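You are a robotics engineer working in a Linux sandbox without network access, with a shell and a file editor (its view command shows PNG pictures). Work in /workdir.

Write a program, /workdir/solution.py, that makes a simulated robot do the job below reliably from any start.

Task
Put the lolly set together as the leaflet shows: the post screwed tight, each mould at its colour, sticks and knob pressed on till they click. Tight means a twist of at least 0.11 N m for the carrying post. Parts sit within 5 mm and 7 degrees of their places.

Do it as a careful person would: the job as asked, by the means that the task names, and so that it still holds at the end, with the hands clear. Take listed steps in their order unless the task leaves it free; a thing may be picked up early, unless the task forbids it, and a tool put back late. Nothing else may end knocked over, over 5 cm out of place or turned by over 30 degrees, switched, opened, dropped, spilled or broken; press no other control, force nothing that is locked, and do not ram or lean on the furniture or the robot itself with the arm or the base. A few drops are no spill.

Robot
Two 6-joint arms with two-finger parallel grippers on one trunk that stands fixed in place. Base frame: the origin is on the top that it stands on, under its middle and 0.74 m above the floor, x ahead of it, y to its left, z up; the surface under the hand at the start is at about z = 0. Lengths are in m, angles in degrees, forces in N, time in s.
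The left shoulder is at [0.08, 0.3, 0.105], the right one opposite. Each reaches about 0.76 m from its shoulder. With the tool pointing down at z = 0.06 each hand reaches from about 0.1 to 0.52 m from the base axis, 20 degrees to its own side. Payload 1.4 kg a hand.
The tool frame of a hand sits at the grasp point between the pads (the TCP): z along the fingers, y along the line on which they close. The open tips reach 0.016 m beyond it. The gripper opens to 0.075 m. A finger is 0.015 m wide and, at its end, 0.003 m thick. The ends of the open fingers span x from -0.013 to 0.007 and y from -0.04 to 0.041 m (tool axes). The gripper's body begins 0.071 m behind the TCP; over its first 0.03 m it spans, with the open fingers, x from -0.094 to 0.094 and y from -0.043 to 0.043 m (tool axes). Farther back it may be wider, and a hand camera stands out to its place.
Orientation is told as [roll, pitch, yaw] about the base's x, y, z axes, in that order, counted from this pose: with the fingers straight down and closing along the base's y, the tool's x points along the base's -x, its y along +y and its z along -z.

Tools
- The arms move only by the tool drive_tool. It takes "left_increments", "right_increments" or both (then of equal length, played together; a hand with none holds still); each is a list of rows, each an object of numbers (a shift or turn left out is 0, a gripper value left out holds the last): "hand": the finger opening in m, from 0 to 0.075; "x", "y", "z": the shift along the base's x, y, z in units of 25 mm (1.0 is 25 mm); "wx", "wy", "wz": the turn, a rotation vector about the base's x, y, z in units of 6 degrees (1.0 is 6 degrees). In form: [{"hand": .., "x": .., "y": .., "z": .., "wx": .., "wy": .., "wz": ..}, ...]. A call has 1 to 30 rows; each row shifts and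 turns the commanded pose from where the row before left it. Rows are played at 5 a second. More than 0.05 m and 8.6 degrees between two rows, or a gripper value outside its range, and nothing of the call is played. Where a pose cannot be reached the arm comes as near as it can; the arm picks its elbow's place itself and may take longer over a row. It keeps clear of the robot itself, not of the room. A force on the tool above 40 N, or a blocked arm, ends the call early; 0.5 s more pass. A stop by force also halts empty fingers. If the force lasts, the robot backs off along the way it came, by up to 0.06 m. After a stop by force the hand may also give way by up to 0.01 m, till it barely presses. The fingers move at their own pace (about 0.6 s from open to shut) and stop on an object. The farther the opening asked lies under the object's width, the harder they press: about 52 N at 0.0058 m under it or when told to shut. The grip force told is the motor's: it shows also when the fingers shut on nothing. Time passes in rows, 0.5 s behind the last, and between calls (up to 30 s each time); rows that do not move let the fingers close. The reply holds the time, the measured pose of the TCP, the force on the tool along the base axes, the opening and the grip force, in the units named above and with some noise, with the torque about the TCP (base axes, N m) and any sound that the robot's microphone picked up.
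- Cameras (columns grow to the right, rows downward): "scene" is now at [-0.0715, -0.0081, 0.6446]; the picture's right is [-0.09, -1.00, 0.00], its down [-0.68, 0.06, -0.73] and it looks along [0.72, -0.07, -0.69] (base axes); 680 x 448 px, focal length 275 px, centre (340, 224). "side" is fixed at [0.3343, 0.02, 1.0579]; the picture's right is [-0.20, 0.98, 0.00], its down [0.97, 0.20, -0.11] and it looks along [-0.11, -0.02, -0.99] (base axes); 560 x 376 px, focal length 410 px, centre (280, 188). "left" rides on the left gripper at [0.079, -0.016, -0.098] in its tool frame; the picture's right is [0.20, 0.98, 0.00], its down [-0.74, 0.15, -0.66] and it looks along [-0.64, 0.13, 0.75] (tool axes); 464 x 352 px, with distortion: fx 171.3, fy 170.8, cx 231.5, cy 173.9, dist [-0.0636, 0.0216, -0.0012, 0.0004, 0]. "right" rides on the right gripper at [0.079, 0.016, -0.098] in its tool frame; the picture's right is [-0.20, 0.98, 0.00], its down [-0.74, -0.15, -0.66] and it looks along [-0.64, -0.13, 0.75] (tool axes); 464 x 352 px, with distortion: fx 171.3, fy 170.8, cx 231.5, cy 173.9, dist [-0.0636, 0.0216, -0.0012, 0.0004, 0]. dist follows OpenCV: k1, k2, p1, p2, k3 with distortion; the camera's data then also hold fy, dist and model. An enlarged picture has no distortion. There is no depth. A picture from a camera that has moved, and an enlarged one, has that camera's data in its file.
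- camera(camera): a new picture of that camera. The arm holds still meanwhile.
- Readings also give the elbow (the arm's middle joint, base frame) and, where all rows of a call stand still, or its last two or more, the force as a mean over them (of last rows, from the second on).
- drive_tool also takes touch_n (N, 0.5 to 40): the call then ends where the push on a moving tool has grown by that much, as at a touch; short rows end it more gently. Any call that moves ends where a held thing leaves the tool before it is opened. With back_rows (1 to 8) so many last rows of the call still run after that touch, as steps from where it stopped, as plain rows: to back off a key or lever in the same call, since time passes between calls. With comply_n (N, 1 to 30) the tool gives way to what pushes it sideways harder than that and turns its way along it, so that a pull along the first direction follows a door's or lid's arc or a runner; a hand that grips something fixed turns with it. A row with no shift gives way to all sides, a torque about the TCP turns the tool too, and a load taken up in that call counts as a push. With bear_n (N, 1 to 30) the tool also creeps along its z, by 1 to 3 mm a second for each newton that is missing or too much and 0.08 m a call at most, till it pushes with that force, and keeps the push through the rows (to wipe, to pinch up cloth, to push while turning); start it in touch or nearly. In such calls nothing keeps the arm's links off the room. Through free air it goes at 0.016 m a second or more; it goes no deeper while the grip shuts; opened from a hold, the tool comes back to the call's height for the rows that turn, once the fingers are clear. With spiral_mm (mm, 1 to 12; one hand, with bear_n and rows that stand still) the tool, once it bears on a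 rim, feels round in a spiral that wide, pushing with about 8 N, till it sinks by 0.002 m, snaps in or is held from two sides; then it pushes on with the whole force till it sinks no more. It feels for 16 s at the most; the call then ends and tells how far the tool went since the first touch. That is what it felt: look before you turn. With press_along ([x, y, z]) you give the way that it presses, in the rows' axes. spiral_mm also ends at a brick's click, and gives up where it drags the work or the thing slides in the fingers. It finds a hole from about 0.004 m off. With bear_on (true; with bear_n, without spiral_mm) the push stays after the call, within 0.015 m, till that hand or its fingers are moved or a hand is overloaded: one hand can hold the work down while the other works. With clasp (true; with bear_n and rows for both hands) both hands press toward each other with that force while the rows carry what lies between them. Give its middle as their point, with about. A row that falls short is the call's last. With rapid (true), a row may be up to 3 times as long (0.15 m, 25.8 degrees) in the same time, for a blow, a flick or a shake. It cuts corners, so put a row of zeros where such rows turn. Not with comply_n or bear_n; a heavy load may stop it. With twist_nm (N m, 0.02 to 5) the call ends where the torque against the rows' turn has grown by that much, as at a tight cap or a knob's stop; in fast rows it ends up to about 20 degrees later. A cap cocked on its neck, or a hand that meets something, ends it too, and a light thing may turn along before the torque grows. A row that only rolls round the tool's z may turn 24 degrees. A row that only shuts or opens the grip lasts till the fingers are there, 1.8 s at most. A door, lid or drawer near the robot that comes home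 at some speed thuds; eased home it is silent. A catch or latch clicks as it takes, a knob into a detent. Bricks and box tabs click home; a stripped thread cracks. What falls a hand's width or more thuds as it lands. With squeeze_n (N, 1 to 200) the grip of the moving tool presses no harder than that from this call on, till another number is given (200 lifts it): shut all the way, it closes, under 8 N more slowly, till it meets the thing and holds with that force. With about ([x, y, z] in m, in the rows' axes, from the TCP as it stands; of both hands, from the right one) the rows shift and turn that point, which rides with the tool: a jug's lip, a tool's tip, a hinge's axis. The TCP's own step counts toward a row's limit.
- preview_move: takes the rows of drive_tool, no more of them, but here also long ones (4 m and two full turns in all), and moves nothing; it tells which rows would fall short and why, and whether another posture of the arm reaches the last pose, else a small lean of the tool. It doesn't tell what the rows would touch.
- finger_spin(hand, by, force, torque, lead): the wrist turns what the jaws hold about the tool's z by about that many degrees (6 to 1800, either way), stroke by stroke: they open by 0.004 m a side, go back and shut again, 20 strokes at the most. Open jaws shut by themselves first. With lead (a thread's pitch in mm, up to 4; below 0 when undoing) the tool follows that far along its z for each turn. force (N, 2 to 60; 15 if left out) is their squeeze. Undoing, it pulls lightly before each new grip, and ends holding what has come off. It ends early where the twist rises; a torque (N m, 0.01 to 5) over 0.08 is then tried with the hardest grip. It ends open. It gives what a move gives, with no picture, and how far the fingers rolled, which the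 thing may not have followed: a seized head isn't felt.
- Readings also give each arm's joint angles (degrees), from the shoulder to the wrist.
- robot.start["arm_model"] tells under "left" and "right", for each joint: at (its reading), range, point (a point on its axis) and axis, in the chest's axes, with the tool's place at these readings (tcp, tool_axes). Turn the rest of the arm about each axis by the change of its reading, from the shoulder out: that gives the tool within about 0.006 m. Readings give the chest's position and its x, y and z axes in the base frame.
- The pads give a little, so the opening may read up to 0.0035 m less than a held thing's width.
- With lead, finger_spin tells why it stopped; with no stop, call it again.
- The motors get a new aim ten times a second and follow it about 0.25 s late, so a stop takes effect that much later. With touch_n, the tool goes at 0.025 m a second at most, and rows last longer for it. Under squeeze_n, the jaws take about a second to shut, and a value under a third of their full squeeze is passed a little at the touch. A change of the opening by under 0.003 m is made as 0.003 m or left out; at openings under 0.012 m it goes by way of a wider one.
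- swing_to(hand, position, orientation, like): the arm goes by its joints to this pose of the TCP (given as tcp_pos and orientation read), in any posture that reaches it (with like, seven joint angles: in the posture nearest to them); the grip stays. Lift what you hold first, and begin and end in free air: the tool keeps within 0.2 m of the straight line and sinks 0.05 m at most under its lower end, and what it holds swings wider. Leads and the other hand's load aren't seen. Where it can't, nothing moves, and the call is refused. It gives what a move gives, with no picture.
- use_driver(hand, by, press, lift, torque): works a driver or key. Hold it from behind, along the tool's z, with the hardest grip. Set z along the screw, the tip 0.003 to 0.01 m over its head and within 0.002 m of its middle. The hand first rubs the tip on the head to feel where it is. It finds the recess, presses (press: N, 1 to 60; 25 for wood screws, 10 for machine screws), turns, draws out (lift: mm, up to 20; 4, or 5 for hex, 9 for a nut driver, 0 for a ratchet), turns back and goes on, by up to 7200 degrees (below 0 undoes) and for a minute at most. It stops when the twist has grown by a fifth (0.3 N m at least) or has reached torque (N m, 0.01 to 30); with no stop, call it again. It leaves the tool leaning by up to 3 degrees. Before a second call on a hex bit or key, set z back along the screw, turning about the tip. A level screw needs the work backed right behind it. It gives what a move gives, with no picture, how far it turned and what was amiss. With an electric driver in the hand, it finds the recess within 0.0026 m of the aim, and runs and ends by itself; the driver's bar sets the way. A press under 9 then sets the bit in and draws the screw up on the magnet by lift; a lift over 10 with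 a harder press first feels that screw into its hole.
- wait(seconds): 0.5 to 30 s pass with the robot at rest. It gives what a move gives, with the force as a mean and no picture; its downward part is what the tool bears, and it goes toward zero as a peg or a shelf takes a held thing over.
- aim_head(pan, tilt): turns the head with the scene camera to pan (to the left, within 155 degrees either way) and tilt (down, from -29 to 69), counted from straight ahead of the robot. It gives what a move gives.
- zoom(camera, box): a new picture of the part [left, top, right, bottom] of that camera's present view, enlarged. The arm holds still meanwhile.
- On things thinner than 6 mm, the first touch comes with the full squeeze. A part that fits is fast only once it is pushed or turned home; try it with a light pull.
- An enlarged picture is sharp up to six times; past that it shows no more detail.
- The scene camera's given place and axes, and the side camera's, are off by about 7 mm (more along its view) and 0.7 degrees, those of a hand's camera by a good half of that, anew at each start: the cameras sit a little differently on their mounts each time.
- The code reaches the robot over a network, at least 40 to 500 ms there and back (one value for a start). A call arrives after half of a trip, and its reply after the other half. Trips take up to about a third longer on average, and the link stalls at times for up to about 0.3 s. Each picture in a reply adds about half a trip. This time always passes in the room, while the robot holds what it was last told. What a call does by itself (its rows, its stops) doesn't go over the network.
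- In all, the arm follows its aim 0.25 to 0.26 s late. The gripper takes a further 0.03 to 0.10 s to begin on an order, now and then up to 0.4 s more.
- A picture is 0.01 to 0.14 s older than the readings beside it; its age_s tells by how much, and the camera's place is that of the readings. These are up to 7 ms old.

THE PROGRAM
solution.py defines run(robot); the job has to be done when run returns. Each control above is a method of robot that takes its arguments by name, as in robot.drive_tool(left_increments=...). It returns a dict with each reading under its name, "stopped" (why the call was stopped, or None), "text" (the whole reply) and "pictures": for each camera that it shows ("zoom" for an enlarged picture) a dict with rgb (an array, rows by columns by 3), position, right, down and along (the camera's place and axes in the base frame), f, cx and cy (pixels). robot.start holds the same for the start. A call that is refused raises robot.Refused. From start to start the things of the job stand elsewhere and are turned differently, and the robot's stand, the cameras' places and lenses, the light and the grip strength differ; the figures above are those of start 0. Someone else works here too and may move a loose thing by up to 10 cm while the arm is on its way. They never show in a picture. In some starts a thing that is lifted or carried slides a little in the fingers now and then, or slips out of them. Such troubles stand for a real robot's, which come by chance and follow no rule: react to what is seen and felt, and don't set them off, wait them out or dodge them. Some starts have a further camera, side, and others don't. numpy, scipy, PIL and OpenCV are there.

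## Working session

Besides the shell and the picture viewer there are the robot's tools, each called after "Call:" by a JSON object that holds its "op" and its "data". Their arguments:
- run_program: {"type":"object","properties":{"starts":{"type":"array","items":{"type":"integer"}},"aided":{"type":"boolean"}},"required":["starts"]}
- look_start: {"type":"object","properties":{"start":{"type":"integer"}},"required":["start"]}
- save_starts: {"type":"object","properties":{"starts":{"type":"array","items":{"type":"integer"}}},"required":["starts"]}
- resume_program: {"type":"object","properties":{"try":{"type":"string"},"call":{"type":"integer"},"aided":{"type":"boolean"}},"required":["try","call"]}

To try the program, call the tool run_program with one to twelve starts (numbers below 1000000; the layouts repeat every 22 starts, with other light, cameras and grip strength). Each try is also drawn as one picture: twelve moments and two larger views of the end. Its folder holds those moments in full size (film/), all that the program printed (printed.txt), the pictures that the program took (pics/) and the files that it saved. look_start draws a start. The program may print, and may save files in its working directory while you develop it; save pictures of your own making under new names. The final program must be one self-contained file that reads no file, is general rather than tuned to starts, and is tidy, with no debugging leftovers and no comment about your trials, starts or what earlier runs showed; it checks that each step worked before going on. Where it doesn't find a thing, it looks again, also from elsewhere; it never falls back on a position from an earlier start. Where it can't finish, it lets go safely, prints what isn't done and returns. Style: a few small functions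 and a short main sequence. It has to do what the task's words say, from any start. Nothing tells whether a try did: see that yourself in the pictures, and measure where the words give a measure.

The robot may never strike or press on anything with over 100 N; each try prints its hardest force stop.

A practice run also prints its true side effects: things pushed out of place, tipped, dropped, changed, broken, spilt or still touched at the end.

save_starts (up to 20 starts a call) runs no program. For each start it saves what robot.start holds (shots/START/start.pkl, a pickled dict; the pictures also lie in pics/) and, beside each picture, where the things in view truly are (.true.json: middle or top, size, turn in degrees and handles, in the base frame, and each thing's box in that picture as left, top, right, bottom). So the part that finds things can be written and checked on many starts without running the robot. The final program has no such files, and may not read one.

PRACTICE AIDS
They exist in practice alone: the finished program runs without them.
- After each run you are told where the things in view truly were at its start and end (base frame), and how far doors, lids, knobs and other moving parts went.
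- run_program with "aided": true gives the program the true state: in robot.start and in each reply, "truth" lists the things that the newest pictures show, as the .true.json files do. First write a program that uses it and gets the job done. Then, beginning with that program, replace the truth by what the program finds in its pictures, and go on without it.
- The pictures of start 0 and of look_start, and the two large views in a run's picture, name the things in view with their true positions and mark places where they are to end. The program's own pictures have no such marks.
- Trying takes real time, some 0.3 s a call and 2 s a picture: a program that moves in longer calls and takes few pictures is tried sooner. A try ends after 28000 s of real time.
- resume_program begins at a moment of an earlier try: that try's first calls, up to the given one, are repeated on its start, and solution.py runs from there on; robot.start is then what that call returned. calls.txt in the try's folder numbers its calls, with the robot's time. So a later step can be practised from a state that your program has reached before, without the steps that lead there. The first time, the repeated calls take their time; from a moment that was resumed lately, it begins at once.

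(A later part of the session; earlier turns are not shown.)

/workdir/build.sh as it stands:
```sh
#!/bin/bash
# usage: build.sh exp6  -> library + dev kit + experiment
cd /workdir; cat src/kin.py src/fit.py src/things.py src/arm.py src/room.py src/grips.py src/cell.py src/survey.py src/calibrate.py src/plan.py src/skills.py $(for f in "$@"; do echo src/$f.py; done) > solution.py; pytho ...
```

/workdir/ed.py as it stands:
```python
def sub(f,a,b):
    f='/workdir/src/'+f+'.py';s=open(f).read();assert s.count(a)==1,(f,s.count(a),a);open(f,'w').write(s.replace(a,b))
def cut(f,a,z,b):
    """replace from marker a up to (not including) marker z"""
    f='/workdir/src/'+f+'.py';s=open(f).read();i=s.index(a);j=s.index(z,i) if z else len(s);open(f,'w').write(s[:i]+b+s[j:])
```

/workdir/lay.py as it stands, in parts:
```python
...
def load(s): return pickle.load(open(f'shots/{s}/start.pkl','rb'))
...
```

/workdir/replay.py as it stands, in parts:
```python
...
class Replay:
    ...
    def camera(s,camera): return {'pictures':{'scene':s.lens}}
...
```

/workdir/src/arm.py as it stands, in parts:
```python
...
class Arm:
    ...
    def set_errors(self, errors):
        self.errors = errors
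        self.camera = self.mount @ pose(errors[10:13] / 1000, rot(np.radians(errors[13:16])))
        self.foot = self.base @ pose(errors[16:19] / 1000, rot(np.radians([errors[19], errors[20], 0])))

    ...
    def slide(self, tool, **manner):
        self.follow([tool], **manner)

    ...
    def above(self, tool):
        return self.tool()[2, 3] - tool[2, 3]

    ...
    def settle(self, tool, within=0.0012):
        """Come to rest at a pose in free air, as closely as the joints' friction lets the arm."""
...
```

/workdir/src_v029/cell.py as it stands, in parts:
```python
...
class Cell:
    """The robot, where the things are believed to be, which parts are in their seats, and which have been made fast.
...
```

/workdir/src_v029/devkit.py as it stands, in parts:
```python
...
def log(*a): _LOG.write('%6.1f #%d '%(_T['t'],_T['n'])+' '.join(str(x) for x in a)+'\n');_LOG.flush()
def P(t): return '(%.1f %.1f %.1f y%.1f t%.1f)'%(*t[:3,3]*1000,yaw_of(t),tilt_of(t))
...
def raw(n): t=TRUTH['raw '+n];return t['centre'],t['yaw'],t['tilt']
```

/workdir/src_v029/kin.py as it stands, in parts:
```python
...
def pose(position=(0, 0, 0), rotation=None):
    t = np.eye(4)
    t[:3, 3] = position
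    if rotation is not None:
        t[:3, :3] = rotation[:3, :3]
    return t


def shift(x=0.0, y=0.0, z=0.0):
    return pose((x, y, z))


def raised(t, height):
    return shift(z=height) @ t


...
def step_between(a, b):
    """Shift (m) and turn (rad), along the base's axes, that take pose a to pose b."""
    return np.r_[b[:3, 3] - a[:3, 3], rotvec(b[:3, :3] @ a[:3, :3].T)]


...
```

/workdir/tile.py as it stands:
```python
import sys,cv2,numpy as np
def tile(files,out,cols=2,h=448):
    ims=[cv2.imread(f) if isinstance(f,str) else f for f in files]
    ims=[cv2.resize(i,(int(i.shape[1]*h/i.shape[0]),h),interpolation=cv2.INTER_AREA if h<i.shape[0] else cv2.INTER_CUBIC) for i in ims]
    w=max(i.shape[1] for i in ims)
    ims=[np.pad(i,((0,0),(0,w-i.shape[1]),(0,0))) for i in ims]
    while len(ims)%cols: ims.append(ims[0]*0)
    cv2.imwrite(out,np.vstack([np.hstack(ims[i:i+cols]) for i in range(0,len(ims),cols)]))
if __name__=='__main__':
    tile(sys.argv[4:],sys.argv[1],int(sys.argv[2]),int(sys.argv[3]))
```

```bash
cd /workdir && sed -n 422,454p runs/029_start232/log.txt | sed 's/  */ /g; s/\[ /[/g' | cut -c7-150; R=runs/029_start232; python tile.py /tmp/t.png 3 330 $R/d074* $R/d075* $R/d076* $R/d078* $R/d079* $R/d083*; sed -n 584,592p $R/calls.txt | cut -c1-260
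```

```text
 #569 > LOWER right:orange stick (340.4 -16.6 93.8 y90.5 t0.7) 0.0560 0.0450
 #570 slid r z189 [1.3 0.1 -1.0 | -0.3 0.1 -0.1] F[2.3 1.7 1.2] M[-0.01 0.05 -0.01] dq[0.09 -0.42 0.3 -0.14 -0.12 0.04] w22.4 push 0
 #571 slid r z180 [0.3 0.1 -2.2 | -0.4 0.1 0.0] F[-1. -0.3 -0.8] M[0.01 -0.02 0.01] dq[-0.06 -0.29 -0.1 0.07 -0.19 0.11] w22.4 push 0
 #575 > SINK right:orange stick (337.9 -16.4 116.9 y-179.9 t135.7) 0
 #576 slid r z172 [0.2 1.1 3.5 | 0.3 -0.2 -0.1] F[0.3 -0.3 0.2] M[-0.02 -0.02 0.06] dq[-0.08 -0.02 0.69 -0.39 -0.09 -0.14] w22.4 push 0
 #577 slid r z169 [-0.0 -0.3 0.7 | -0.2 -0.1 -0.0] F[1.1 1.3 0.4] M[-0.05 0.03 -0.02] dq[-0.09 -0.04 0.17 -0.22 -0.28 -0. ] w22.4 push 0
 #578 slid r z162 [-0.5 0.5 1.5 | 0.0 -0.1 -0.1] F[1. 1.4 0.4] M[0.01 0.04 0.04] dq[-0.18 -0.05 0.36 -0.38 -0.26 -0.27] w22.4 push 0
 #579 slid r z157 [-0.2 -0.0 1.5 | 0.1 -0.1 -0.1] F[0.4 -0.6 -0.6] M[0.05 -0.02 0.01] dq[-0.05 0.14 0.12 -0.15 -0.1 -0.15] w22.4 push 0
 #580 slid r z151 [0.5 -0.6 1.2 | 0.1 -0.2 -0.3] F[0.5 -0.3 -0.6] M[0.03 0.02 -0.03] dq[0.02 0.1 0.06 -0.07 -0.25 -0.17] w22.4 push 0
 #581 slid r z146 [0.0 0.6 4.0 | 0.4 -0.4 -0.1] F[0.3 -0.4 -0.6] M[0.05 -0.01 0.04] dq[-0.12 0.29 0.35 -0.18 -0.22 -0.14] w22.4 push 0
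 #582 slid r z143 [0.7 -0.3 6.7 | 0.4 -0.6 -0.0] F[-0.1 -1.1 1.4] M[-0.04 0.04 0.02] dq[0.03 0.58 0.53 -0.3 -0.21 0.16] w22.4 push 0
 #582 > SINK right:orange stick (337.9 -16.4 116.9 y-179.9 t135.7) 2.5000
 #583 slid r z142 [-3.9 -2.8 -3.8 | -0.5 0.8 0.1] F[-0.7 1. 0.6] M[0.01 -0.03 -0.01] dq[-0.1 0.89 -0.02 0.74 -0.59 -0.27] w22.4 push 2
 #584 slid r z131 [-4.7 -4.1 -7.1 | -1.3 1.6 0.2] F[-0.4 -1.6 -0.7] M[0.03 -0.04 -0.02] dq[0.02 0.42 0.14 0.14 -0.25 -0.08] w22.4 push 2
 #585 slid r z117 [-2.2 -2.8 6.5 | -0.4 0.1 0.1] F[-1.3 0.3 6.7] M[-0.11 0.16 -0.05] dq[-0.06 1.34 1.48 -0.5 -0.98 0.15] w22.4 push 2
 #585 < lower (337.9 -16.4 116.9 y-179.9 t135.7) 67.0s
 #585 > PRESS_HOME right:orange stick (337.9 -16.4 116.9 y-179.9 t135.7)
 #590 < press_home False 44.5s
 #590 > LET_GO right:orange stick
 #593 slid r z189 [-0.1 0.1 2.2 | 0.4 -0.3 -0.1] F[0.3 -1.8 -1.3] M[-0.01 0.02 0. ] dq[-0.02 0.35 -0.05 0.17 -0.03 -0.12] w39.2 push 0
 #595 fit hand1 orange stick pic 76 share 0.82 n 113/137 moved [0.8 0.7 -0.5 | -0.4 5.5 -0.2] vs truth 
 #595 > FASTEN orange stick
 #595 > TAKE orange stick right tilt45 w24 cost1.7
 #595 route r 1 0.0s [53. 12. 80. 60. 29. 43.]
 #598 fit hand1 orange stick pic 77 share 0.84 n 114/135 moved [0.5 -0.4 0.0 | -0.1 0.4 -0.4] vs truth 
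 #599 slid r z190 [-1.8 -0.2 -0.3 | -0.1 0.1 0.1] F[-0.6 -1.5 -2.9] M[0.03 0.03 0.02] dq[-0.18 0.15 -0.2 -0.18 0.02 -0.11] w39.2 push 0
 #600 slid r z125 [-1.0 0.7 0.6 | 0.1 -0.0 0.2] F[0.3 0.4 0.7] M[-0.01 -0.01 -0.01] dq[-0.16 0.13 -0.05 0.04 0.03 0.07] w39.2 push 0
 #601 fit hand1 orange stick pic 78 share 0.75 n 110/147 moved [0.2 0.2 -0.0 | 0.1 -0.0 -0.3] vs truth 
 #604 > PRESS_HOME right:orange stick (341.2 -20.1 117.7 y179.8 t141.0)
 #610 < press_home False 51.4s
 #610 > LET_GO right:orange stick
 #613 slid r z190 [0.4 -0.0 0.1 | 0.0 -0.2 0.0] F[-0.6 -1.1 -1. ] M[0.02 0.01 0.02] dq[-0.01 0.08 -0.15 0.23 -0.14 0.07] w39.2 push 0
 #615 fit hand1 orange stick pic 79 share 0.83 n 110/132 moved [2.5 2.2 -3.3 | -2.4 -3.6 -1.3] vs truth 
584 1394.3 s drive_tool
585 1398.2 s drive_tool
586 1403.0 s drive_tool
587 1407.8 s drive_tool
588 1412.6 s drive_tool
589 1417.4 s drive_tool
590 1422.2 s drive_tool
591 1423.7 s drive_tool
592 1425.2 s drive_tool
```

View /tmp/t.png

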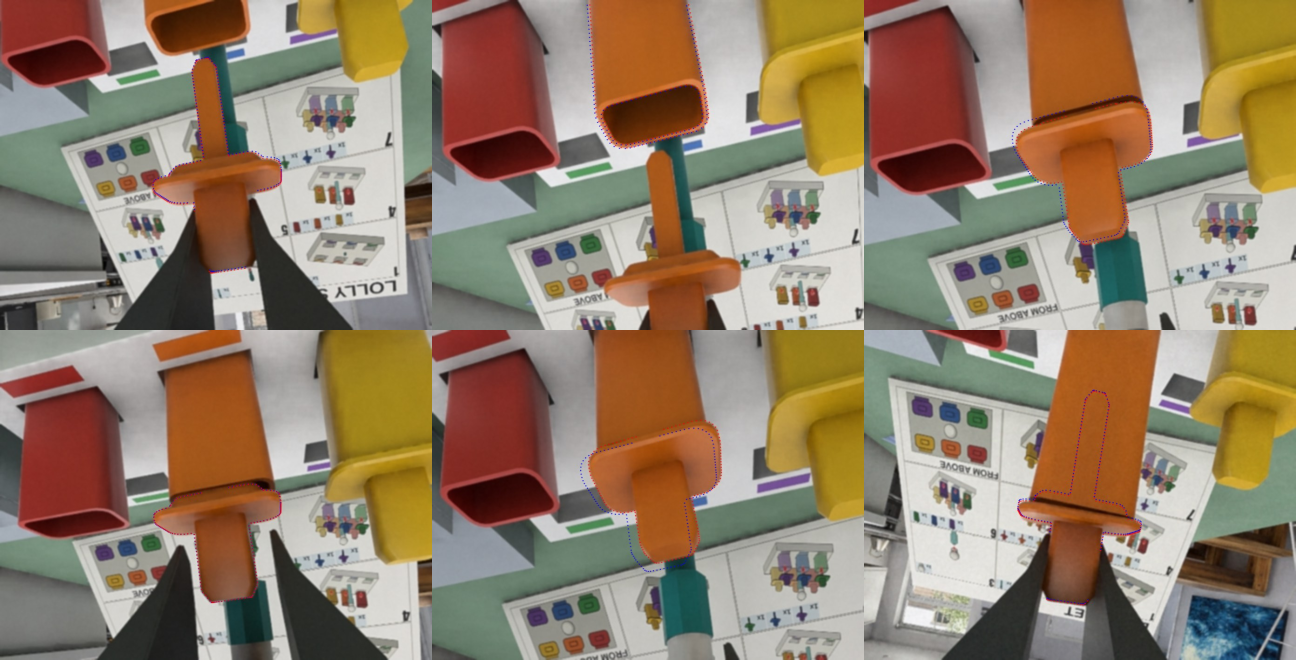

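```bash
cd /workdir && python - <<'E'
import glob,re,collections
import numpy as np
rows=[]
for f in sorted(glob.glob('runs/02[0-9]_start*/log.txt')):
    L=open(f).read().splitlines()
    for i,l in enumerate(L):
        m=re.search(r'#(\d+) > PRESS_HOME (\w+):(\w+ stick) \(([-\d. ]+) y([-\d.]+) t([-\d.]+)',l)
        if not m: continue
        z=float(m[4].split()[2]);n0=int(m[1])
        prev=L[i-2] if '< lower' in L[i-1] else None
        res=next((x for x in L[i+1:i+8] if '< press_home' in x or 'TROUBLE' in x),'')
        n1=int(re.search(r'#(\d+)',res)[1]) if res else 0
        h=None
        if prev:
            mm=re.search(r'z(\d+) \[([-\d. ]+)\|.*F\[([-\d. ]+)\]',prev)
            if mm: e=[float(v) for v in mm[2].split()];h=(float(mm[1])+e[2]-z,np.hypot(e[0],e[1]),float(mm[3].split()[2]))
        rows.append((f.split('/')[1],m[3],'True' in res,n1-n0,180-float(m[6]),h))
print(len(rows),sum(r[2] for r in rows))
for r in rows:
    if not r[2]: print(r)
ok=[r for r in rows if r[2] and r[5] and not r[0].startswith('029')]
H=np.array([r[5] for r in ok]);N=np.array([r[3] for r in ok])
print(np.histogram(H[:,0],[-5,0,2,4,6,8,10,15,20,25,30,35,50]))
for lo,hi in ((-5,3),(3,5),(5,9),(9,20),(20,50)):
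    s=(H[:,0]>=lo)&(H[:,0]<hi)
    if s.any(): print(lo,hi,s.sum(),'lat',np.percentile(H[s,1],[50,90,100]).round(1),'F',np.percentile(H[s,2],[10,50,90]).round(1),'presses',collections.Counter(N[s].tolist()))
E
```

```text
130 119
('027_start49', 'yellow stick', False, 5, 48.900000000000006, (25.299999999999983, np.float64(0.5), 4.6))
('027_start49', 'yellow stick', False, 8, 25.599999999999994, None)
('027_start49', 'blue stick', False, 3, 75.1, (6.900000000000006, np.float64(1.5297058540778354), 4.4))
('027_start49', 'blue stick', False, 5, 44.599999999999994, None)
('027_start49', 'blue stick', False, 5, 44.80000000000001, None)
('029_start221', 'orange stick', False, 6, 44.30000000000001, (34.29999999999998, np.float64(1.91049731745428), 4.6))
('029_start222', 'purple stick', False, 3, 70.0, (7.299999999999997, np.float64(2.6076809620810595), 3.4))
('029_start222', 'purple stick', False, 8, 23.599999999999994, None)
('029_start231', 'yellow stick', False, 4, 70.2, (27.19999999999999, np.float64(2.6076809620810595), 4.8))
('029_start232', 'orange stick', False, 5, 44.30000000000001, (6.599999999999994, np.float64(3.560898762952971), 6.7))
('029_start232', 'orange stick', False, 6, 39.0, None)
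(array([ 0,  3,  5,  2,  1,  1,  2,  2, 37, 29, 18,  0]), array([-5,  0,  2,  4,  6,  8, 10, 15, 20, 25, 30, 35, 50]))
-5 3 5 lat [1.4 1.5 1.6] F [1.8 2.5 4. ] presses Counter({1: 3, 2: 1, 0: 1})
3 5 4 lat [0.8 1.5 1.7] F [3.  3.2 4.1] presses Counter({2: 3, 1: 1})
5 9 2 lat [1.7 2.1 2.2] F [5.  5.4 5.7] presses Counter({2: 2})
9 20 5 lat [0.9 1.3 1.5] F [4.9 5.7 6.5] presses Counter({3: 4, 2: 1})
20 50 84 lat [0.9 1.6 2.4] F [3.2 4.6 6.1] presses Counter({4: 48, 5: 26, 3: 6, 6: 3, 2: 1})
```

```bash
cd /workdir && cat > stat_press.py <<'E'
import glob,re,collections,sys
import numpy as np
for f in sorted(glob.glob('runs/%s_start*/log.txt'%sys.argv[1])):
    L=open(f).read().splitlines();out=[]
    for i,l in enumerate(L):
        m=re.search(r'#(\d+) > PRESS_HOME (\w+):(\w+ stick) \(([-\d. ]+) y([-\d.]+) t([-\d.]+)',l)
        if not m: continue
        z=float(m[4].split()[2]);n0=int(m[1])
        prev=L[i-2] if '< lower' in L[i-1] else None
        res=next((x for x in L[i+1:i+18] if '< press_home' in x or 'TROUBLE' in x),'')
        n1=int(re.search(r'#(\d+)',res)[1]) if res else 0
        h='  f'
        if prev:
            mm=re.search(r'z(\d+) \[([-\d. ]+)\|.*F\[([-\d. ]+)\]',prev)
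            if mm: e=[float(v) for v in mm[2].split()];h='%3.0f'%(float(mm[1])+e[2]-z)
        out.append('%s%s/%d t%.0f%s'%(m[3][0],h,n1-n0,180-float(m[6]),'' if 'True' in res else ' FAIL'))
    if out: print(f.split('/')[1],' | '.join(out))
E
python stat_press.py '02[0-8]'
```

```text
025_start23 y 26/4 t35 | o 26/3 t45 | r 25/4 t26 | p 25/4 t21 | b 32/5 t40 | g 27/5 t21
025_start24 y 24/4 t20 | o  3/2 t45 | r 24/5 t20 | p 24/5 t20 | b 25/4 t45 | g 23/3 t20
025_start26 y 18/3 t20 | o 22/4 t45 | r 26/4 t20 | p 25/4 t20 | b 32/5 t45 | g 24/4 t20
025_start27 y 24/5 t21 | o 33/5 t45
025_start29 y 24/4 t21 | o 26/4 t45 | r 25/4 t20
025_start30 y 17/3 t21 | o 32/5 t45 | r 25/4 t25 | p  2/1 t25 | b 27/4 t45 | g 25/4 t21
025_start33 y 25/5 t20 | o 25/4 t45
025_start34 y  4/1 t86 | o 25/4 t45 | r 25/4 t21 | p 24/5 t20 | b 11/3 t45 | g 25/4 t20
025_start44 y  2/1 t79 | o 27/4 t45 | r 25/5 t20 | p 24/4 t21 | b 32/4 t70 | g 24/4 t25
027_start28 y 22/4 t21 | o  3/2 t55 | r 25/4 t16 | p 13/3 t21 | b 33/5 t45 | g 25/4 t21
027_start37 y 25/4 t21 | o  7/2 t45 | r 25/4 t16 | p 25/4 t21 | b  1/1 t58 | g  1/0 t21
027_start39 y  3/2 t20 | o 32/5 t45 | r 25/4 t15 | p 25/4 t26 | b 33/5 t40 | g 24/4 t20
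027_start41 y 25/4 t21 | o 25/4 t45 | r 24/5 t15 | p 24/5 t21 | b 26/4 t45 | g 24/5 t20
027_start42 y 25/4 t20 | o 26/3 t45 | r 24/4 t20 | p 24/4 t20 | b 25/5 t39 | g 31/5 t20
027_start43 y 24/3 t25 | o  5/2 t45 | r 25/5 t20 | p 26/5 t20 | b 34/4 t70 | g 32/6 t21
027_start47 y 26/4 t21 | o 26/4 t45
027_start49 y 25/5 t49 FAIL | y  f/8 t26 FAIL | y 22/4 t35 | o 26/4 t45 | r 32/3 t74 | p 25/4 t21 | b  7/3 t75 FAIL | b  f/5 t45 FAIL | b  f/5 t45 FAIL | g 32/5 t36
027_start55 y 26/6 t15 | o 22/4 t45
027_start57 y 26/5 t21 | o  9/2 t45 | r 31/3 t86 | p 32/6 t21 | b 32/4 t60 | g 25/5 t21
027_start58 y 21/2 t86 | o 32/5 t45 | r 25/4 t20 | p 25/4 t21 | b  4/2 t66 | g 32/5 t21
```

```bash
cd /workdir && cat > show_lower.py <<'E'
import re,sys
def show(run,name,k=0):
    L=open(f'runs/{run}/log.txt').read().splitlines()
    idx=[i for i,l in enumerate(L) if re.search(r'> PRESS_HOME \w+:'+name,l) and '< lower' in L[i-1]]
    i=idx[k];z=float(re.search(r'\(([-\d. ]+) y',L[i])[1].split()[2]);j=i
    while '> LOWER' not in L[j]: j-=1
    out=[]
    for l in L[j:i]:
        mm=re.search(r'z(\d+) \[([-\d. ]+)\|.*F\[([-\d. ]+)\].*push (\d+)',l)
        if mm:
            e=[float(v) for v in mm[2].split()];h=float(mm[1])+e[2]-z
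            if h<42: out.append('h%.0f(%.0f)[%.1f %.1f]F%.1f%s'%(h,float(mm[1])-z,e[0],e[1],float(mm[3].split()[2]),'p' if mm[4]!='0' else ''))
    print(run,name,' '.join(out))
if __name__=='__main__':
  for r,n in [('027_start37','orange'),('027_start37','blue'),('027_start37','green'),('027_start39','yellow'),('027_start43','orange'),('027_start57','orange'),('027_start58','blue'),('025_start30','purple'),('025_start24','orange'),('027_start49','blue'),('029_start222','purple'),('027_start41','yellow'),('027_start41','orange'),('027_start42','green'),('027_start39','orange')]: show(r,n+' stick')
E
python show_lower.py
```

```text
027_start37 orange stick h42(40)[0.9 0.1]F-0.1 h36(35)[0.6 1.1]F-1.1 h31(29)[1.1 0.5]F0.5 h24(23)[0.5 0.8]F0.1 h20(18)[1.3 0.5]F0.8 h14(12)[0.5 0.9]F0.2 h7(6)[0.5 0.7]F-0.4 h7(0)[1.2 0.9]F2.6 h7(0)[0.4 1.2]F4.9p
027_start37 blue stick h38(37)[-0.3 -1.4]F0.0 h31(31)[-0.1 -1.5]F0.1 h26(25)[-0.2 -0.6]F0.0 h18(18)[-0.3 -1.7]F-0.7 h13(12)[-0.2 -1.2]F-0.7 h8(6)[-0.3 -1.3]F1.0 h3(1)[-0.8 -1.1]F-0.2 h2(0)[-0.9 -1.0]F1.1 h1(0)[0.1 -1.4]F1.8p
027_start37 green stick h38(36)[0.5 1.8]F0.2 h31(31)[0.4 1.9]F-0.1 h25(24)[0.8 2.0]F-0.4 h19(17)[0.9 1.9]F0.3 h14(12)[0.8 1.8]F0.0 h8(7)[0.5 1.7]F-0.4 h2(1)[0.5 2.1]F0.6 h2(0)[1.0 2.2]F0.9 h1(0)[0.8 1.4]F2.5p
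027_start39 yellow stick h36(36)[-1.1 -0.6]F-0.5 h28(29)[-0.7 0.0]F0.7 h26(21)[-0.8 -0.1]F3.0 h24(20)[-1.7 -0.1]F3.6p h19(18)[-1.4 0.4]F1.0p h10(11)[-0.8 0.4]F0.0p h3(3)[-1.1 0.4]F1.8p h3(-0)[-1.6 0.6]F4.4p
027_start43 orange stick h38(36)[0.4 1.7]F1.3 h33(31)[0.7 0.9]F1.1 h30(26)[0.9 1.0]F1.0 h26(23)[0.4 1.3]F-0.7 h22(18)[0.8 0.7]F0.0 h18(15)[0.5 1.6]F1.0 h15(11)[1.0 1.7]F1.8 h14(8)[1.2 1.0]F0.6 h9(7)[0.9 1.5]F3.7p h7(2)[0.9 1.6]F3.2p h5(-0)[0.3 2.2]F5.8p
027_start57 orange stick h38(38)[0.1 0.8]F-1.3 h34(32)[0.5 1.0]F0.5 h28(27)[0.5 0.9]F0.8 h21(21)[0.6 0.8]F-1.0 h16(15)[0.3 0.6]F0.2 h10(9)[-0.1 0.0]F-0.5 h10(4)[0.0 0.4]F1.9 h9(3)[0.6 0.5]F5.7p
027_start58 blue stick h39(35)[-0.3 0.6]F0.9 h35(32)[0.0 0.4]F-0.7 h32(28)[0.8 1.2]F1.1 h28(25)[0.5 1.1]F0.8 h24(21)[0.1 0.5]F-0.6 h19(16)[0.0 1.2]F-0.5 h15(12)[0.2 1.2]F0.7 h11(8)[0.6 0.7]F0.5 h7(4)[0.3 0.3]F0.5 h5(0)[0.1 0.7]F1.7 h5(0)[0.7 0.3]F1.5 h4(0)[0.3 0.4]F3.0p
025_start30 purple stick h41(39)[2.0 1.7]F0.5 h35(33)[2.1 1.3]F-0.3 h29(28)[1.1 0.7]F-1.2 h21(22)[1.4 0.9]F-1.1 h15(14)[1.4 0.4]F-2.3 h9(7)[2.6 1.6]F-0.7 h5(2)[1.9 1.0]F0.2 h2(0)[1.5 1.5]F0.5 h2(0)[0.5 0.9]F0.7 h2(0)[0.5 0.6]F3.9p
025_start24 orange stick h42(40)[0.4 0.8]F-0.3 h38(34)[0.0 1.0]F1.1 h34(31)[0.5 1.5]F-0.3 h30(26)[0.6 1.1]F0.0 h26(23)[0.4 1.1]F0.6 h23(19)[-0.1 1.6]F-0.5 h18(16)[-0.0 1.3]F0.3 h15(10)[0.2 1.2]F1.6 h11(7)[0.1 1.8]F-0.1 h8(4)[0.4 1.7]F0.4 h4(1)[-0.1 1.0]F0.8 h4(0)[-0.1 1.5]F0.4 h3(0)[-0.1 1.0]F3.4p
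027_start49 blue stick h33(46)[-2.6 4.6]F-0.5p h8(26)[-2.7 6.4]F1.2p h7(1)[-0.3 1.5]F4.4p
029_start222 purple stick h39(36)[1.4 0.8]F0.4 h37(32)[1.4 0.5]F-0.2 h34(30)[0.8 0.5]F0.9 h31(27)[1.5 0.8]F0.6 h28(24)[1.7 0.6]F-0.7 h23(20)[1.5 0.7]F1.2 h21(17)[1.9 0.7]F-0.4 h17(14)[1.6 0.9]F0.7 h14(10)[1.8 1.0]F0.9 h11(7)[2.4 1.0]F1.7 h8(4)[2.2 1.1]F1.5 h9(2)[2.5 1.8]F1.2 h7(1)[1.4 2.2]F3.4p
027_start41 yellow stick h40(41)[0.5 -0.2]F0.6 h34(33)[-0.3 -0.8]F0.9 h32(27)[-0.2 -0.4]F2.4 h28(25)[-0.5 -1.1]F1.9p h25(21)[-0.7 -1.3]F5.5p h25(18)[-1.3 -1.1]F5.2p
027_start41 orange stick h41(41)[-0.1 -0.1]F-1.3 h36(35)[0.5 0.3]F-0.4 h33(28)[1.1 2.2]F2.2 h30(27)[-0.0 0.3]F3.1p h26(23)[0.3 -0.1]F2.6p h25(19)[1.3 0.5]F8.4p
027_start42 green stick h41(39)[0.3 1.0]F-2.1 h36(33)[-0.4 1.7]F1.3 h33(29)[-0.3 1.0]F3.3 h32(26)[-0.8 1.3]F1.0 h31(25)[-1.4 1.2]F2.8p
027_start39 orange stick h35(36)[-0.3 -0.3]F-1.5 h33(28)[0.1 1.2]F1.6 h32(26)[0.0 1.1]F3.6p
```

```bash
cd /workdir; ls runs | tr '\n' ' '
```

```text
003_start0 004_start11 005_start1 006_start1 006_start9 007_start22 008_start11 008_start15 008_start18 008_start5 009_start1 009_start9 010_start1 011_start9 012_start16 012_start9 013_start9 014_start1 015_start16 016_start16 017_start16 018_start1 018_start16 018_start9 019_start1 019_start16 019_start2 019_start9 020_start0 020_start10 020_start12 020_start2 020_start3 020_start4 020_start5 020_start7 021_start10 022_start10 023_start10 024_start10 025_start23 025_start24 025_start25 025_start26 025_start27 025_start29 025_start30 025_start33 025_start34 025_start35 025_start36 025_start44 026_start10 027_start28 027_start37 027_start39 027_start41 027_start42 027_start43 027_start47 027_start49 027_start51 027_start55 027_start57 027_start58 028_start113 028_start135 028_start45 028_start46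 028_start47 028_start51 028_start52 028_start60 028_start69 028_start71 028_start77 028_start91 029_start221 029_start222 029_start223 029_start224 029_start227 029_start228 029_start229 029_start230 029_start231 029_start232 029_start236 029_start238 
```

```bash
cd /workdir && grep -m1 "errors \[" runs/029_start232/log.txt | sed 's/  */ /g'; cat src/exp14.py | head -30; sed -n 570,577p runs/029_start232/calls.txt; python - <<'E'
import json,glob
f=sorted(glob.glob('shots/0/*.true.json')+glob.glob('shots/0/pics/*.true.json'))[0];t=json.load(open(f));print(str(t)[:700])
E
```

```text
 221.6 #108 seated 0 fast 0 errors [-0.44 0.02 0.43 -0.21 -1.46 -2.03 0.04 0.04 0.31 -0.88 4.13 -3.79 -0.94 -0.07 -0.07 -0.22 -3.13 -3.01 -0.67 -0.03 -1.02] [ 0.31 0.01 -0.11 1.83 1.3 3.33 0.04 0.03 0.3 -1.06 3.97 0.65 -3.69 -0.25 -0.26 -0.26 1.67 -3.18 -2.9 -0.03 -0.7 ]

_grip=Arm.grip
def grip(s,o):
    _grip(s,o)
    if o==0: log('  closed w%.1f'%(s.width()*1000))
Arm.grip=grip
LIMIT[0]=14
def corner(cell,name,rng):
    for k in range(8):
        try:
            arm=cell.holder(name)
            if not arm:
                choices=options(cell,name,cell.things[name],cell.things) or options(cell,name,cell.things[name],cell.things,spare=0)
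                if k:
                    at=cell.things[name];fl=[]
                    for _ in range(60):
                        g=KINDS['stick'].grips[-1-rng.integers(36)];a=cell.arms[1];tn,ln=rng.choice([0,8,-8,16,-16]),rng.choice([0,0,12,20,28])*-np.sign(at[2,1])
                        b=best_hold(cell.room(a,name),KINDS['stick'],g,at,UP*tn+at[:3,0]*ln)
                        if b: fl.append(Option(b[0],a,g,b[1]))
                    choices=[fl[i] for i in rng.permutation(len(fl))[:3]] or choices
                o=best_detour(cell,name,choices).option;arm=o.arm
                log('GRIP',k,'w%.0f'%(o.grip.width*1000),'from',o.hold[:3,3]*1000,'tooltilt %.0f'%tilt_of(cell.things[name]@o.hold@DOWN),'skew %.0f'%np.degrees(np.arccos(abs(o.hold[2,1]))))
                take(cell,name,o);lift_out(cell,arm)
            if sight_held(cell,arm): set_down(cell,arm)
            else: lay_aside(cell,arm);get_bearings(cell)
        except Trouble as t:
            print('trouble',k,t);get_bearings(cell)
        if _T['t']>1300: break
_travel=travel_alone;DROPPED=set();RNG=[None]
def travel_drop(cell,arm,q):
570 1354.5 s drive_tool
571 1357.1 s drive_tool
572 1360.0 s drive_tool
573 1363.0 s drive_tool
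574 1366.0 s drive_tool
575 1369.0 s drive_tool
576 1372.0 s drive_tool
577 1374.6 s drive_tool
{'time_s': 0.0, 'things': [{'name': 'lolly stand', 'centre': [0.37, 0.03, 0.023], 'size': [0.22, 0.14, 0.046], 'yaw': 174.0, 'tilt': 0, 'foot_top_z': [0.0, 0.046], 'box': [-19, 12, 87, 171]}, {'name': 'red lolly mould', 'centre': [0.395, 0.245, 0.049], 'size': [0.046, 0.027, 0.088], 'yaw': -90.0, 'tilt': 0, 'foot_top_z': [0.005, 0.093], 'box': [141, 100, 205, 159]}, {'name': 'orange lolly mould', 'centre': [0.315, 0.17, 0.049], 'size': [0.046, 0.027, 0.088], 'yaw': -90.0, 'tilt': 0, 'foot_top_z': [0.005, 0.093], 'box': [-25, -22, 124, 33]}, {'name': 'yellow lolly mould', 'centre': [0.394, 0.319, 0.049], 'size': [0.046, 0.027, 0.088], 'yaw': -90.0, 'tilt': 0, 'foot_top_z': [0.005, 0.093], 'bo
```

```bash
cd /workdir && cat > src/exp15.py <<'E'

def resumed(robot,errors,side,name):
    cell=Cell(robot);arm=cell.arms[side=='right'];arm.set_errors(np.array(errors));arm.holds=name
    return cell,arm
def rel(robot,name):
    robot.camera(camera='right');s,m=raw(name+' stick'),raw(name+' mould');return 'stick %s y%.0f t%.0f mould %s y%.0f t%.0f'%(np.array(s[0])*1000,s[1],s[2],np.array(m[0])*1000,m[1],m[2])
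def state(arm,tool): e=step_between(tool,arm.tool());return 'h%.1f lat[%.1f %.1f] rot%s F%s'%(e[2]*1000,e[0]*1000,e[1]*1000,np.degrees(e[3:]).round(1),np.array(arm.reply[arm.side+'_wrist_force']))
def _run(robot):
    cell,arm=resumed(robot,[0.31,0.01,-0.11,1.83,1.3,3.33,0.04,0.03,0.3,-1.06,3.97,0.65,-3.69,-0.25,-0.26,-0.26,1.67,-3.18,-2.9,-0.03,-0.7],'right','orange stick')
    tool=pose((0.3379,-0.0164,0.1169),arm.tool()[:3,:3]);log(P(arm.tool()),rel(robot,'orange'))
    for off in [(0,0),(4,0),(-4,0),(0,5),(0,-5),(2,0),(-2,0),(7,0),(0,9),(0,-9)]:
        t=shift(off[0]/1000,off[1]/1000)@tool;log('OFFSET',off)
        arm.slide(raised(t,0.048),shake=1,push=0);arm.settle(raised(t,0.044),0.0008);log('   top',state(arm,tool),rel(robot,'orange'))
        if raw('orange mould')[0][2]>0.053: log('MOULD LIFTED');break
        for h in range(38,13,-4):
            arm.slide(raised(t,h/1000),pace=0.002,shake=0.8);log('   aim',h,state(arm,tool),rel(robot,'orange'))
            if arm.above(raised(t,h/1000))>0.008: break
    for force in (2,4,6,8,10,12,14,16,18,20):
        for _ in range(3):
            before=arm.above(tool);arm.slide(raised(tool,before-0.002),shake=0.6,push=force);log('   push',force,state(arm,tool),rel(robot,'orange'),arm.clicked)
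            if arm.clicked: return
            if before-arm.above(tool)<0.002: break
E
./build.sh main devkit expkit exp15
```

```text
(no output)
```

Call:
{"op": "resume_program", "data": {"try": "029_start232", "call": 575, "aided": true}}

```text
start 232: the program ran to its end; ended at 1369 s after 0 calls; force stops 0; side effects: ls stick orange is still touched; picture: runs/030_start232/film.png
truly, at the start (base frame, m): lolly stand middle [0.393, -0.015, 0.023], turned 96.0 degrees; red lolly mould middle [0.4, 0.245, 0.049], turned -90.0 degrees; orange lolly mould middle [0.278, 0.208, 0.044], turned -91.0 degrees; yellow lolly mould middle [0.4, 0.319, 0.049], turned -90.0 degrees; green lolly mould middle [0.32, 0.245, 0.049], turned -90.0 degrees; blue lolly mould middle [0.4, 0.171, 0.049], turned -90.0 degrees; purple lolly mould middle [0.32, 0.319, 0.049], turned -90.0 degrees; carrying post middle [0.448, -0.31, 0.072], turned -90.0 degrees; ball knob middle [0.448, -0.22, 0.056], turned -90.0 degrees; red lolly stick middle [0.285, -0.339, 0.056], turned -90.0 degrees; orange lolly stick middle [0.365, -0.339, 0.056], turned -90.0 degrees; yellow lolly stick middle [0.196, -0.131, 0.02], turned -59.0 degrees; green lolly stick middle [0.365, -0.265, 0.056], turned -90.0 degrees; blue lolly stick middle [0.285, -0.265, 0.056], turned -90.0 degrees; purple lolly stick middle [0.365, -0.191, 0.056], turned -90.0 degrees; tall drainer middle [0.37, -0.265, 0.032], turned -90.0 degrees
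truly, at the end (base frame, m): lolly stand middle [0.387, -0.015, 0.023], turned 90.0 degrees; red lolly mould middle [0.347, -0.086, 0.05], turned -91.0 degrees; orange lolly mould middle [0.347, -0.014, 0.05], turned -90.0 degrees; yellow lolly mould middle [0.347, 0.058, 0.05], turned -90.0 degrees; green lolly mould middle [0.319, 0.245, 0.049], turned -90.0 degrees; blue lolly mould middle [0.399, 0.171, 0.049], turned -90.0 degrees; purple lolly mould middle [0.319, 0.319, 0.049], turned -90.0 degrees; carrying post middle [0.387, -0.015, 0.102], turned -86.0 degrees; ball knob middle [0.387, -0.015, 0.182], turned -27.0 degrees; red lolly stick middle [0.284, -0.339, 0.056], turned -90.0 degrees; orange lolly stick middle [0.345, -0.014, 0.147], turned -89.0 degrees; yellow lolly stick middle [0.347, 0.057, 0.086], turned 90.0 degrees; green lolly stick middle [0.364, -0.265, 0.056], turned -90.0 degrees; blue lolly stick middle [0.284, -0.265, 0.056], turned -90.0 degrees; purple lolly stick middle [0.365, -0.191, 0.056], turned -90.0 degrees; tall drainer middle [0.369, -0.265, 0.032], turned -90.0 degrees
CRASH ot, "left"), Arm(robot, "right")]
                 ~~~^^^^^^^^^^^^^^^
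  File "solution.py", line 497, in __init__
    self.reply, self.lens, self.push = robot.start, robot.start["pictures"][side], 0.0
                                                    ~~~~~~~~~~~~~~~~~~~~~~~^^^^^^
KeyError: 'left'
```

```bash
cd /workdir && python - <<'E'
from ed import *
sub('exp15',"    cell=Cell(robot);","    robot.start=dict(robot.start,pictures={s:robot.camera(camera=s)['pictures'][s] for s in ('left','right')})\n    cell=Cell(robot);")
E
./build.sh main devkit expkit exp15
```

```text
(no output)
```

Call:
{"op": "resume_program", "data": {"try": "029_start232", "call": 575, "aided": true}}

```text
start 232: the program ran to its end; ended at 1444 s after 46 calls; force stops 0; side effects: ls stick orange is still touched; picture: runs/031_start232/film.png
truly, at the start (base frame, m): lolly stand middle [0.393, -0.015, 0.023], turned 96.0 degrees; red lolly mould middle [0.4, 0.245, 0.049], turned -90.0 degrees; orange lolly mould middle [0.278, 0.208, 0.044], turned -91.0 degrees; yellow lolly mould middle [0.4, 0.319, 0.049], turned -90.0 degrees; green lolly mould middle [0.32, 0.245, 0.049], turned -90.0 degrees; blue lolly mould middle [0.4, 0.171, 0.049], turned -90.0 degrees; purple lolly mould middle [0.32, 0.319, 0.049], turned -90.0 degrees; carrying post middle [0.448, -0.31, 0.072], turned -90.0 degrees; ball knob middle [0.448, -0.22, 0.056], turned -90.0 degrees; red lolly stick middle [0.285, -0.339, 0.056], turned -90.0 degrees; orange lolly stick middle [0.365, -0.339, 0.056], turned -90.0 degrees; yellow lolly stick middle [0.196, -0.131, 0.02], turned -59.0 degrees; green lolly stick middle [0.365, -0.265, 0.056], turned -90.0 degrees; blue lolly stick middle [0.285, -0.265, 0.056], turned -90.0 degrees; purple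 lolly stick middle [0.365, -0.191, 0.056], turned -90.0 degrees; tall drainer middle [0.37, -0.265, 0.032], turned -90.0 degrees
truly, at the end (base frame, m): lolly stand middle [0.386, -0.015, 0.023], turned 90.0 degrees; red lolly mould middle [0.346, -0.087, 0.05], turned -91.0 degrees; orange lolly mould middle [0.345, -0.016, 0.05], turned -90.0 degrees; yellow lolly mould middle [0.346, 0.057, 0.05], turned -90.0 degrees; green lolly mould middle [0.319, 0.245, 0.049], turned -90.0 degrees; blue lolly mould middle [0.399, 0.171, 0.049], turned -90.0 degrees; purple lolly mould middle [0.319, 0.319, 0.049], turned -90.0 degrees; carrying post middle [0.386, -0.015, 0.102], turned -86.0 degrees; ball knob middle [0.386, -0.015, 0.182], turned -27.0 degrees; red lolly stick middle [0.284, -0.339, 0.056], turned -90.0 degrees; orange lolly stick middle [0.345, -0.015, 0.085], turned -90.0 degrees; yellow lolly stick middle [0.346, 0.056, 0.086], turned 90.0 degrees; green lolly stick middle [0.364, -0.265, 0.056], turned -90.0 degrees; blue lolly stick middle [0.284, -0.265, 0.056], turned -90.0 degrees; purple lolly stick middle [0.365, -0.191, 0.056], turned -90.0 degrees; tall drainer middle [0.369, -0.265, 0.032], turned -90.0 degrees
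```

```bash
cd /workdir && sed 's/  */ /g; s/\[ /[/g' runs/031_start232/log.txt | grep -v " slid " | cut -c7-190
```

```text
3 (337.4 -16.9 179.6 y-179.7 t135.9) stick [345. -14. 147.] y-89 t1 mould [347. -14. 50.] y-90 t0
3 OFFSET (0, 0)
 #6 top h44.1 lat[0.1 -0.6] rot[-0.1 -0.1 -0.1] F[-0.5 -0.7 -0.7] stick [346. -14. 129.] y-90 t1 mould [347. -14. 50.] y-90 t0
 #8 aim 38 h40.5 lat[0.3 0.0] rot[0.2 -0.2 -0.2] F[0.8 0.6 0.3] stick [346. -13. 125.] y-90 t1 mould [347. -14. 50.] y-90 t0
 #10 aim 34 h35.5 lat[0.1 0.5] rot[0.2 -0.1 -0.1] F[-1.4 0. 0.2] stick [346. -13. 121.] y-90 t1 mould [347. -14. 50.] y-90 t0
 #12 aim 30 h31.6 lat[0.3 0.6] rot[0.1 -0.3 -0.2] F[-1. -2.1 -1.5] stick [346. -13. 116.] y-90 t1 mould [348. -14. 50.] y-90 t0
 #14 aim 26 h31.1 lat[0.8 0.5] rot[0.2 -0.5 -0.2] F[0.7 0.5 1.6] stick [347. -13. 116.] y-90 t2 mould [348. -14. 50.] y-90 t0
 #16 aim 22 h26.5 lat[1.1 0.4] rot[0.2 -0.5 -0.2] F[-0.4 0.8 1.8] stick [347. -13. 112.] y-90 t2 mould [348. -14. 50.] y-90 t0
 #18 aim 18 h22.3 lat[1.2 0.1] rot[0.3 -0.5 -0.2] F[0.9 0.2 1.6] stick [347. -13. 107.] y-90 t2 mould [348. -14. 50.] y-90 t0
 #20 aim 14 h15.7 lat[0.2 0.4] rot[0.2 -0.4 0. ] F[-0.1 0. 0.6] stick [347. -13. 101.] y-90 t2 mould [348. -14. 50.] y-90 t1
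 #20 OFFSET (4, 0)
 #26 top h42.9 lat[4.1 -0.4] rot[0.1 0.4 -0.2] F[0.1 -0.5 -1.1] stick [349. -13. 128.] y-90 t1 mould [350. -14. 77.] y-90 t0
 #26 MOULD LIFTED
 #28 push 2 h37.0 lat[-0.2 -0.9] rot[-0.5 0.5 0.1] F[2.3 0.5 -0.4] stick [346. -15. 122.] y-90 t1 mould [346. -16. 71.] y-90 t1 False
 #30 push 2 h31.9 lat[-0.6 -0.8] rot[-0.5 0.5 0. ] F[0.7 0.9 0. ] stick [346. -15. 117.] y-90 t1 mould [346. -16. 66.] y-90 t1 False
 #32 push 2 h26.6 lat[-1.2 -0.6] rot[-0.5 0.5 0. ] F[1.1 1.1 -0.5] stick [346. -15. 112.] y-90 t1 mould [346. -16. 61.] y-90 t1 False
 #34 push 4 h19.3 lat[-1.0 -0.9] rot[-0.6 0.6 0.1] F[1.6 0.7 0.3] stick [346. -15. 105.] y-89 t1 mould [346. -16. 54.] y-90 t2 False
 #36 push 4 h15.1 lat[-2.1 -0.2] rot[-0.2 0.5 0.3] F[0.4 -0.2 1.3] stick [345. -14. 101.] y-89 t1 mould [346. -15. 50.] y-90 t0 False
 #38 push 4 h14.6 lat[-1.3 -1.1] rot[-0.2 0.2 0.2] F[-0.1 0.4 4.6] stick [345. -14. 100.] y-89 t1 mould [346. -15. 50.] y-90 t0 False
 #40 push 6 h13.8 lat[-1.5 -1.0] rot[-0.1 0.2 0.3] F[0.3 0.7 7.7] stick [345. -14. 100.] y-89 t2 mould [346. -15. 50.] y-90 t0 False
 #42 push 8 h11.9 lat[-2.3 -1.0] rot[0.1 0.3 0.3] F[0.3 0.2 6.3] stick [345. -14. 98.] y-89 t2 mould [346. -15. 50.] y-90 t0 False
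 #44 push 10 h5.4 lat[-2.7 -1.3] rot[-0.3 0.9 0.1] F[0.2 -1.7 6.4] stick [345. -15. 93.] y-90 t1 mould [345. -15. 50.] y-90 t1 False
 #45 REPLY drive_tool None {'heard': 'snap'}
 #46 push 10 h-1.3 lat[-2.7 -1.2] rot[-0.6 0.9 0.2] F[0.3 0.4 9. ] stick [345. -15. 85.] y-90 t1 mould [345. -16. 50.] y-90 t1 True
 #46 END real 140s
```

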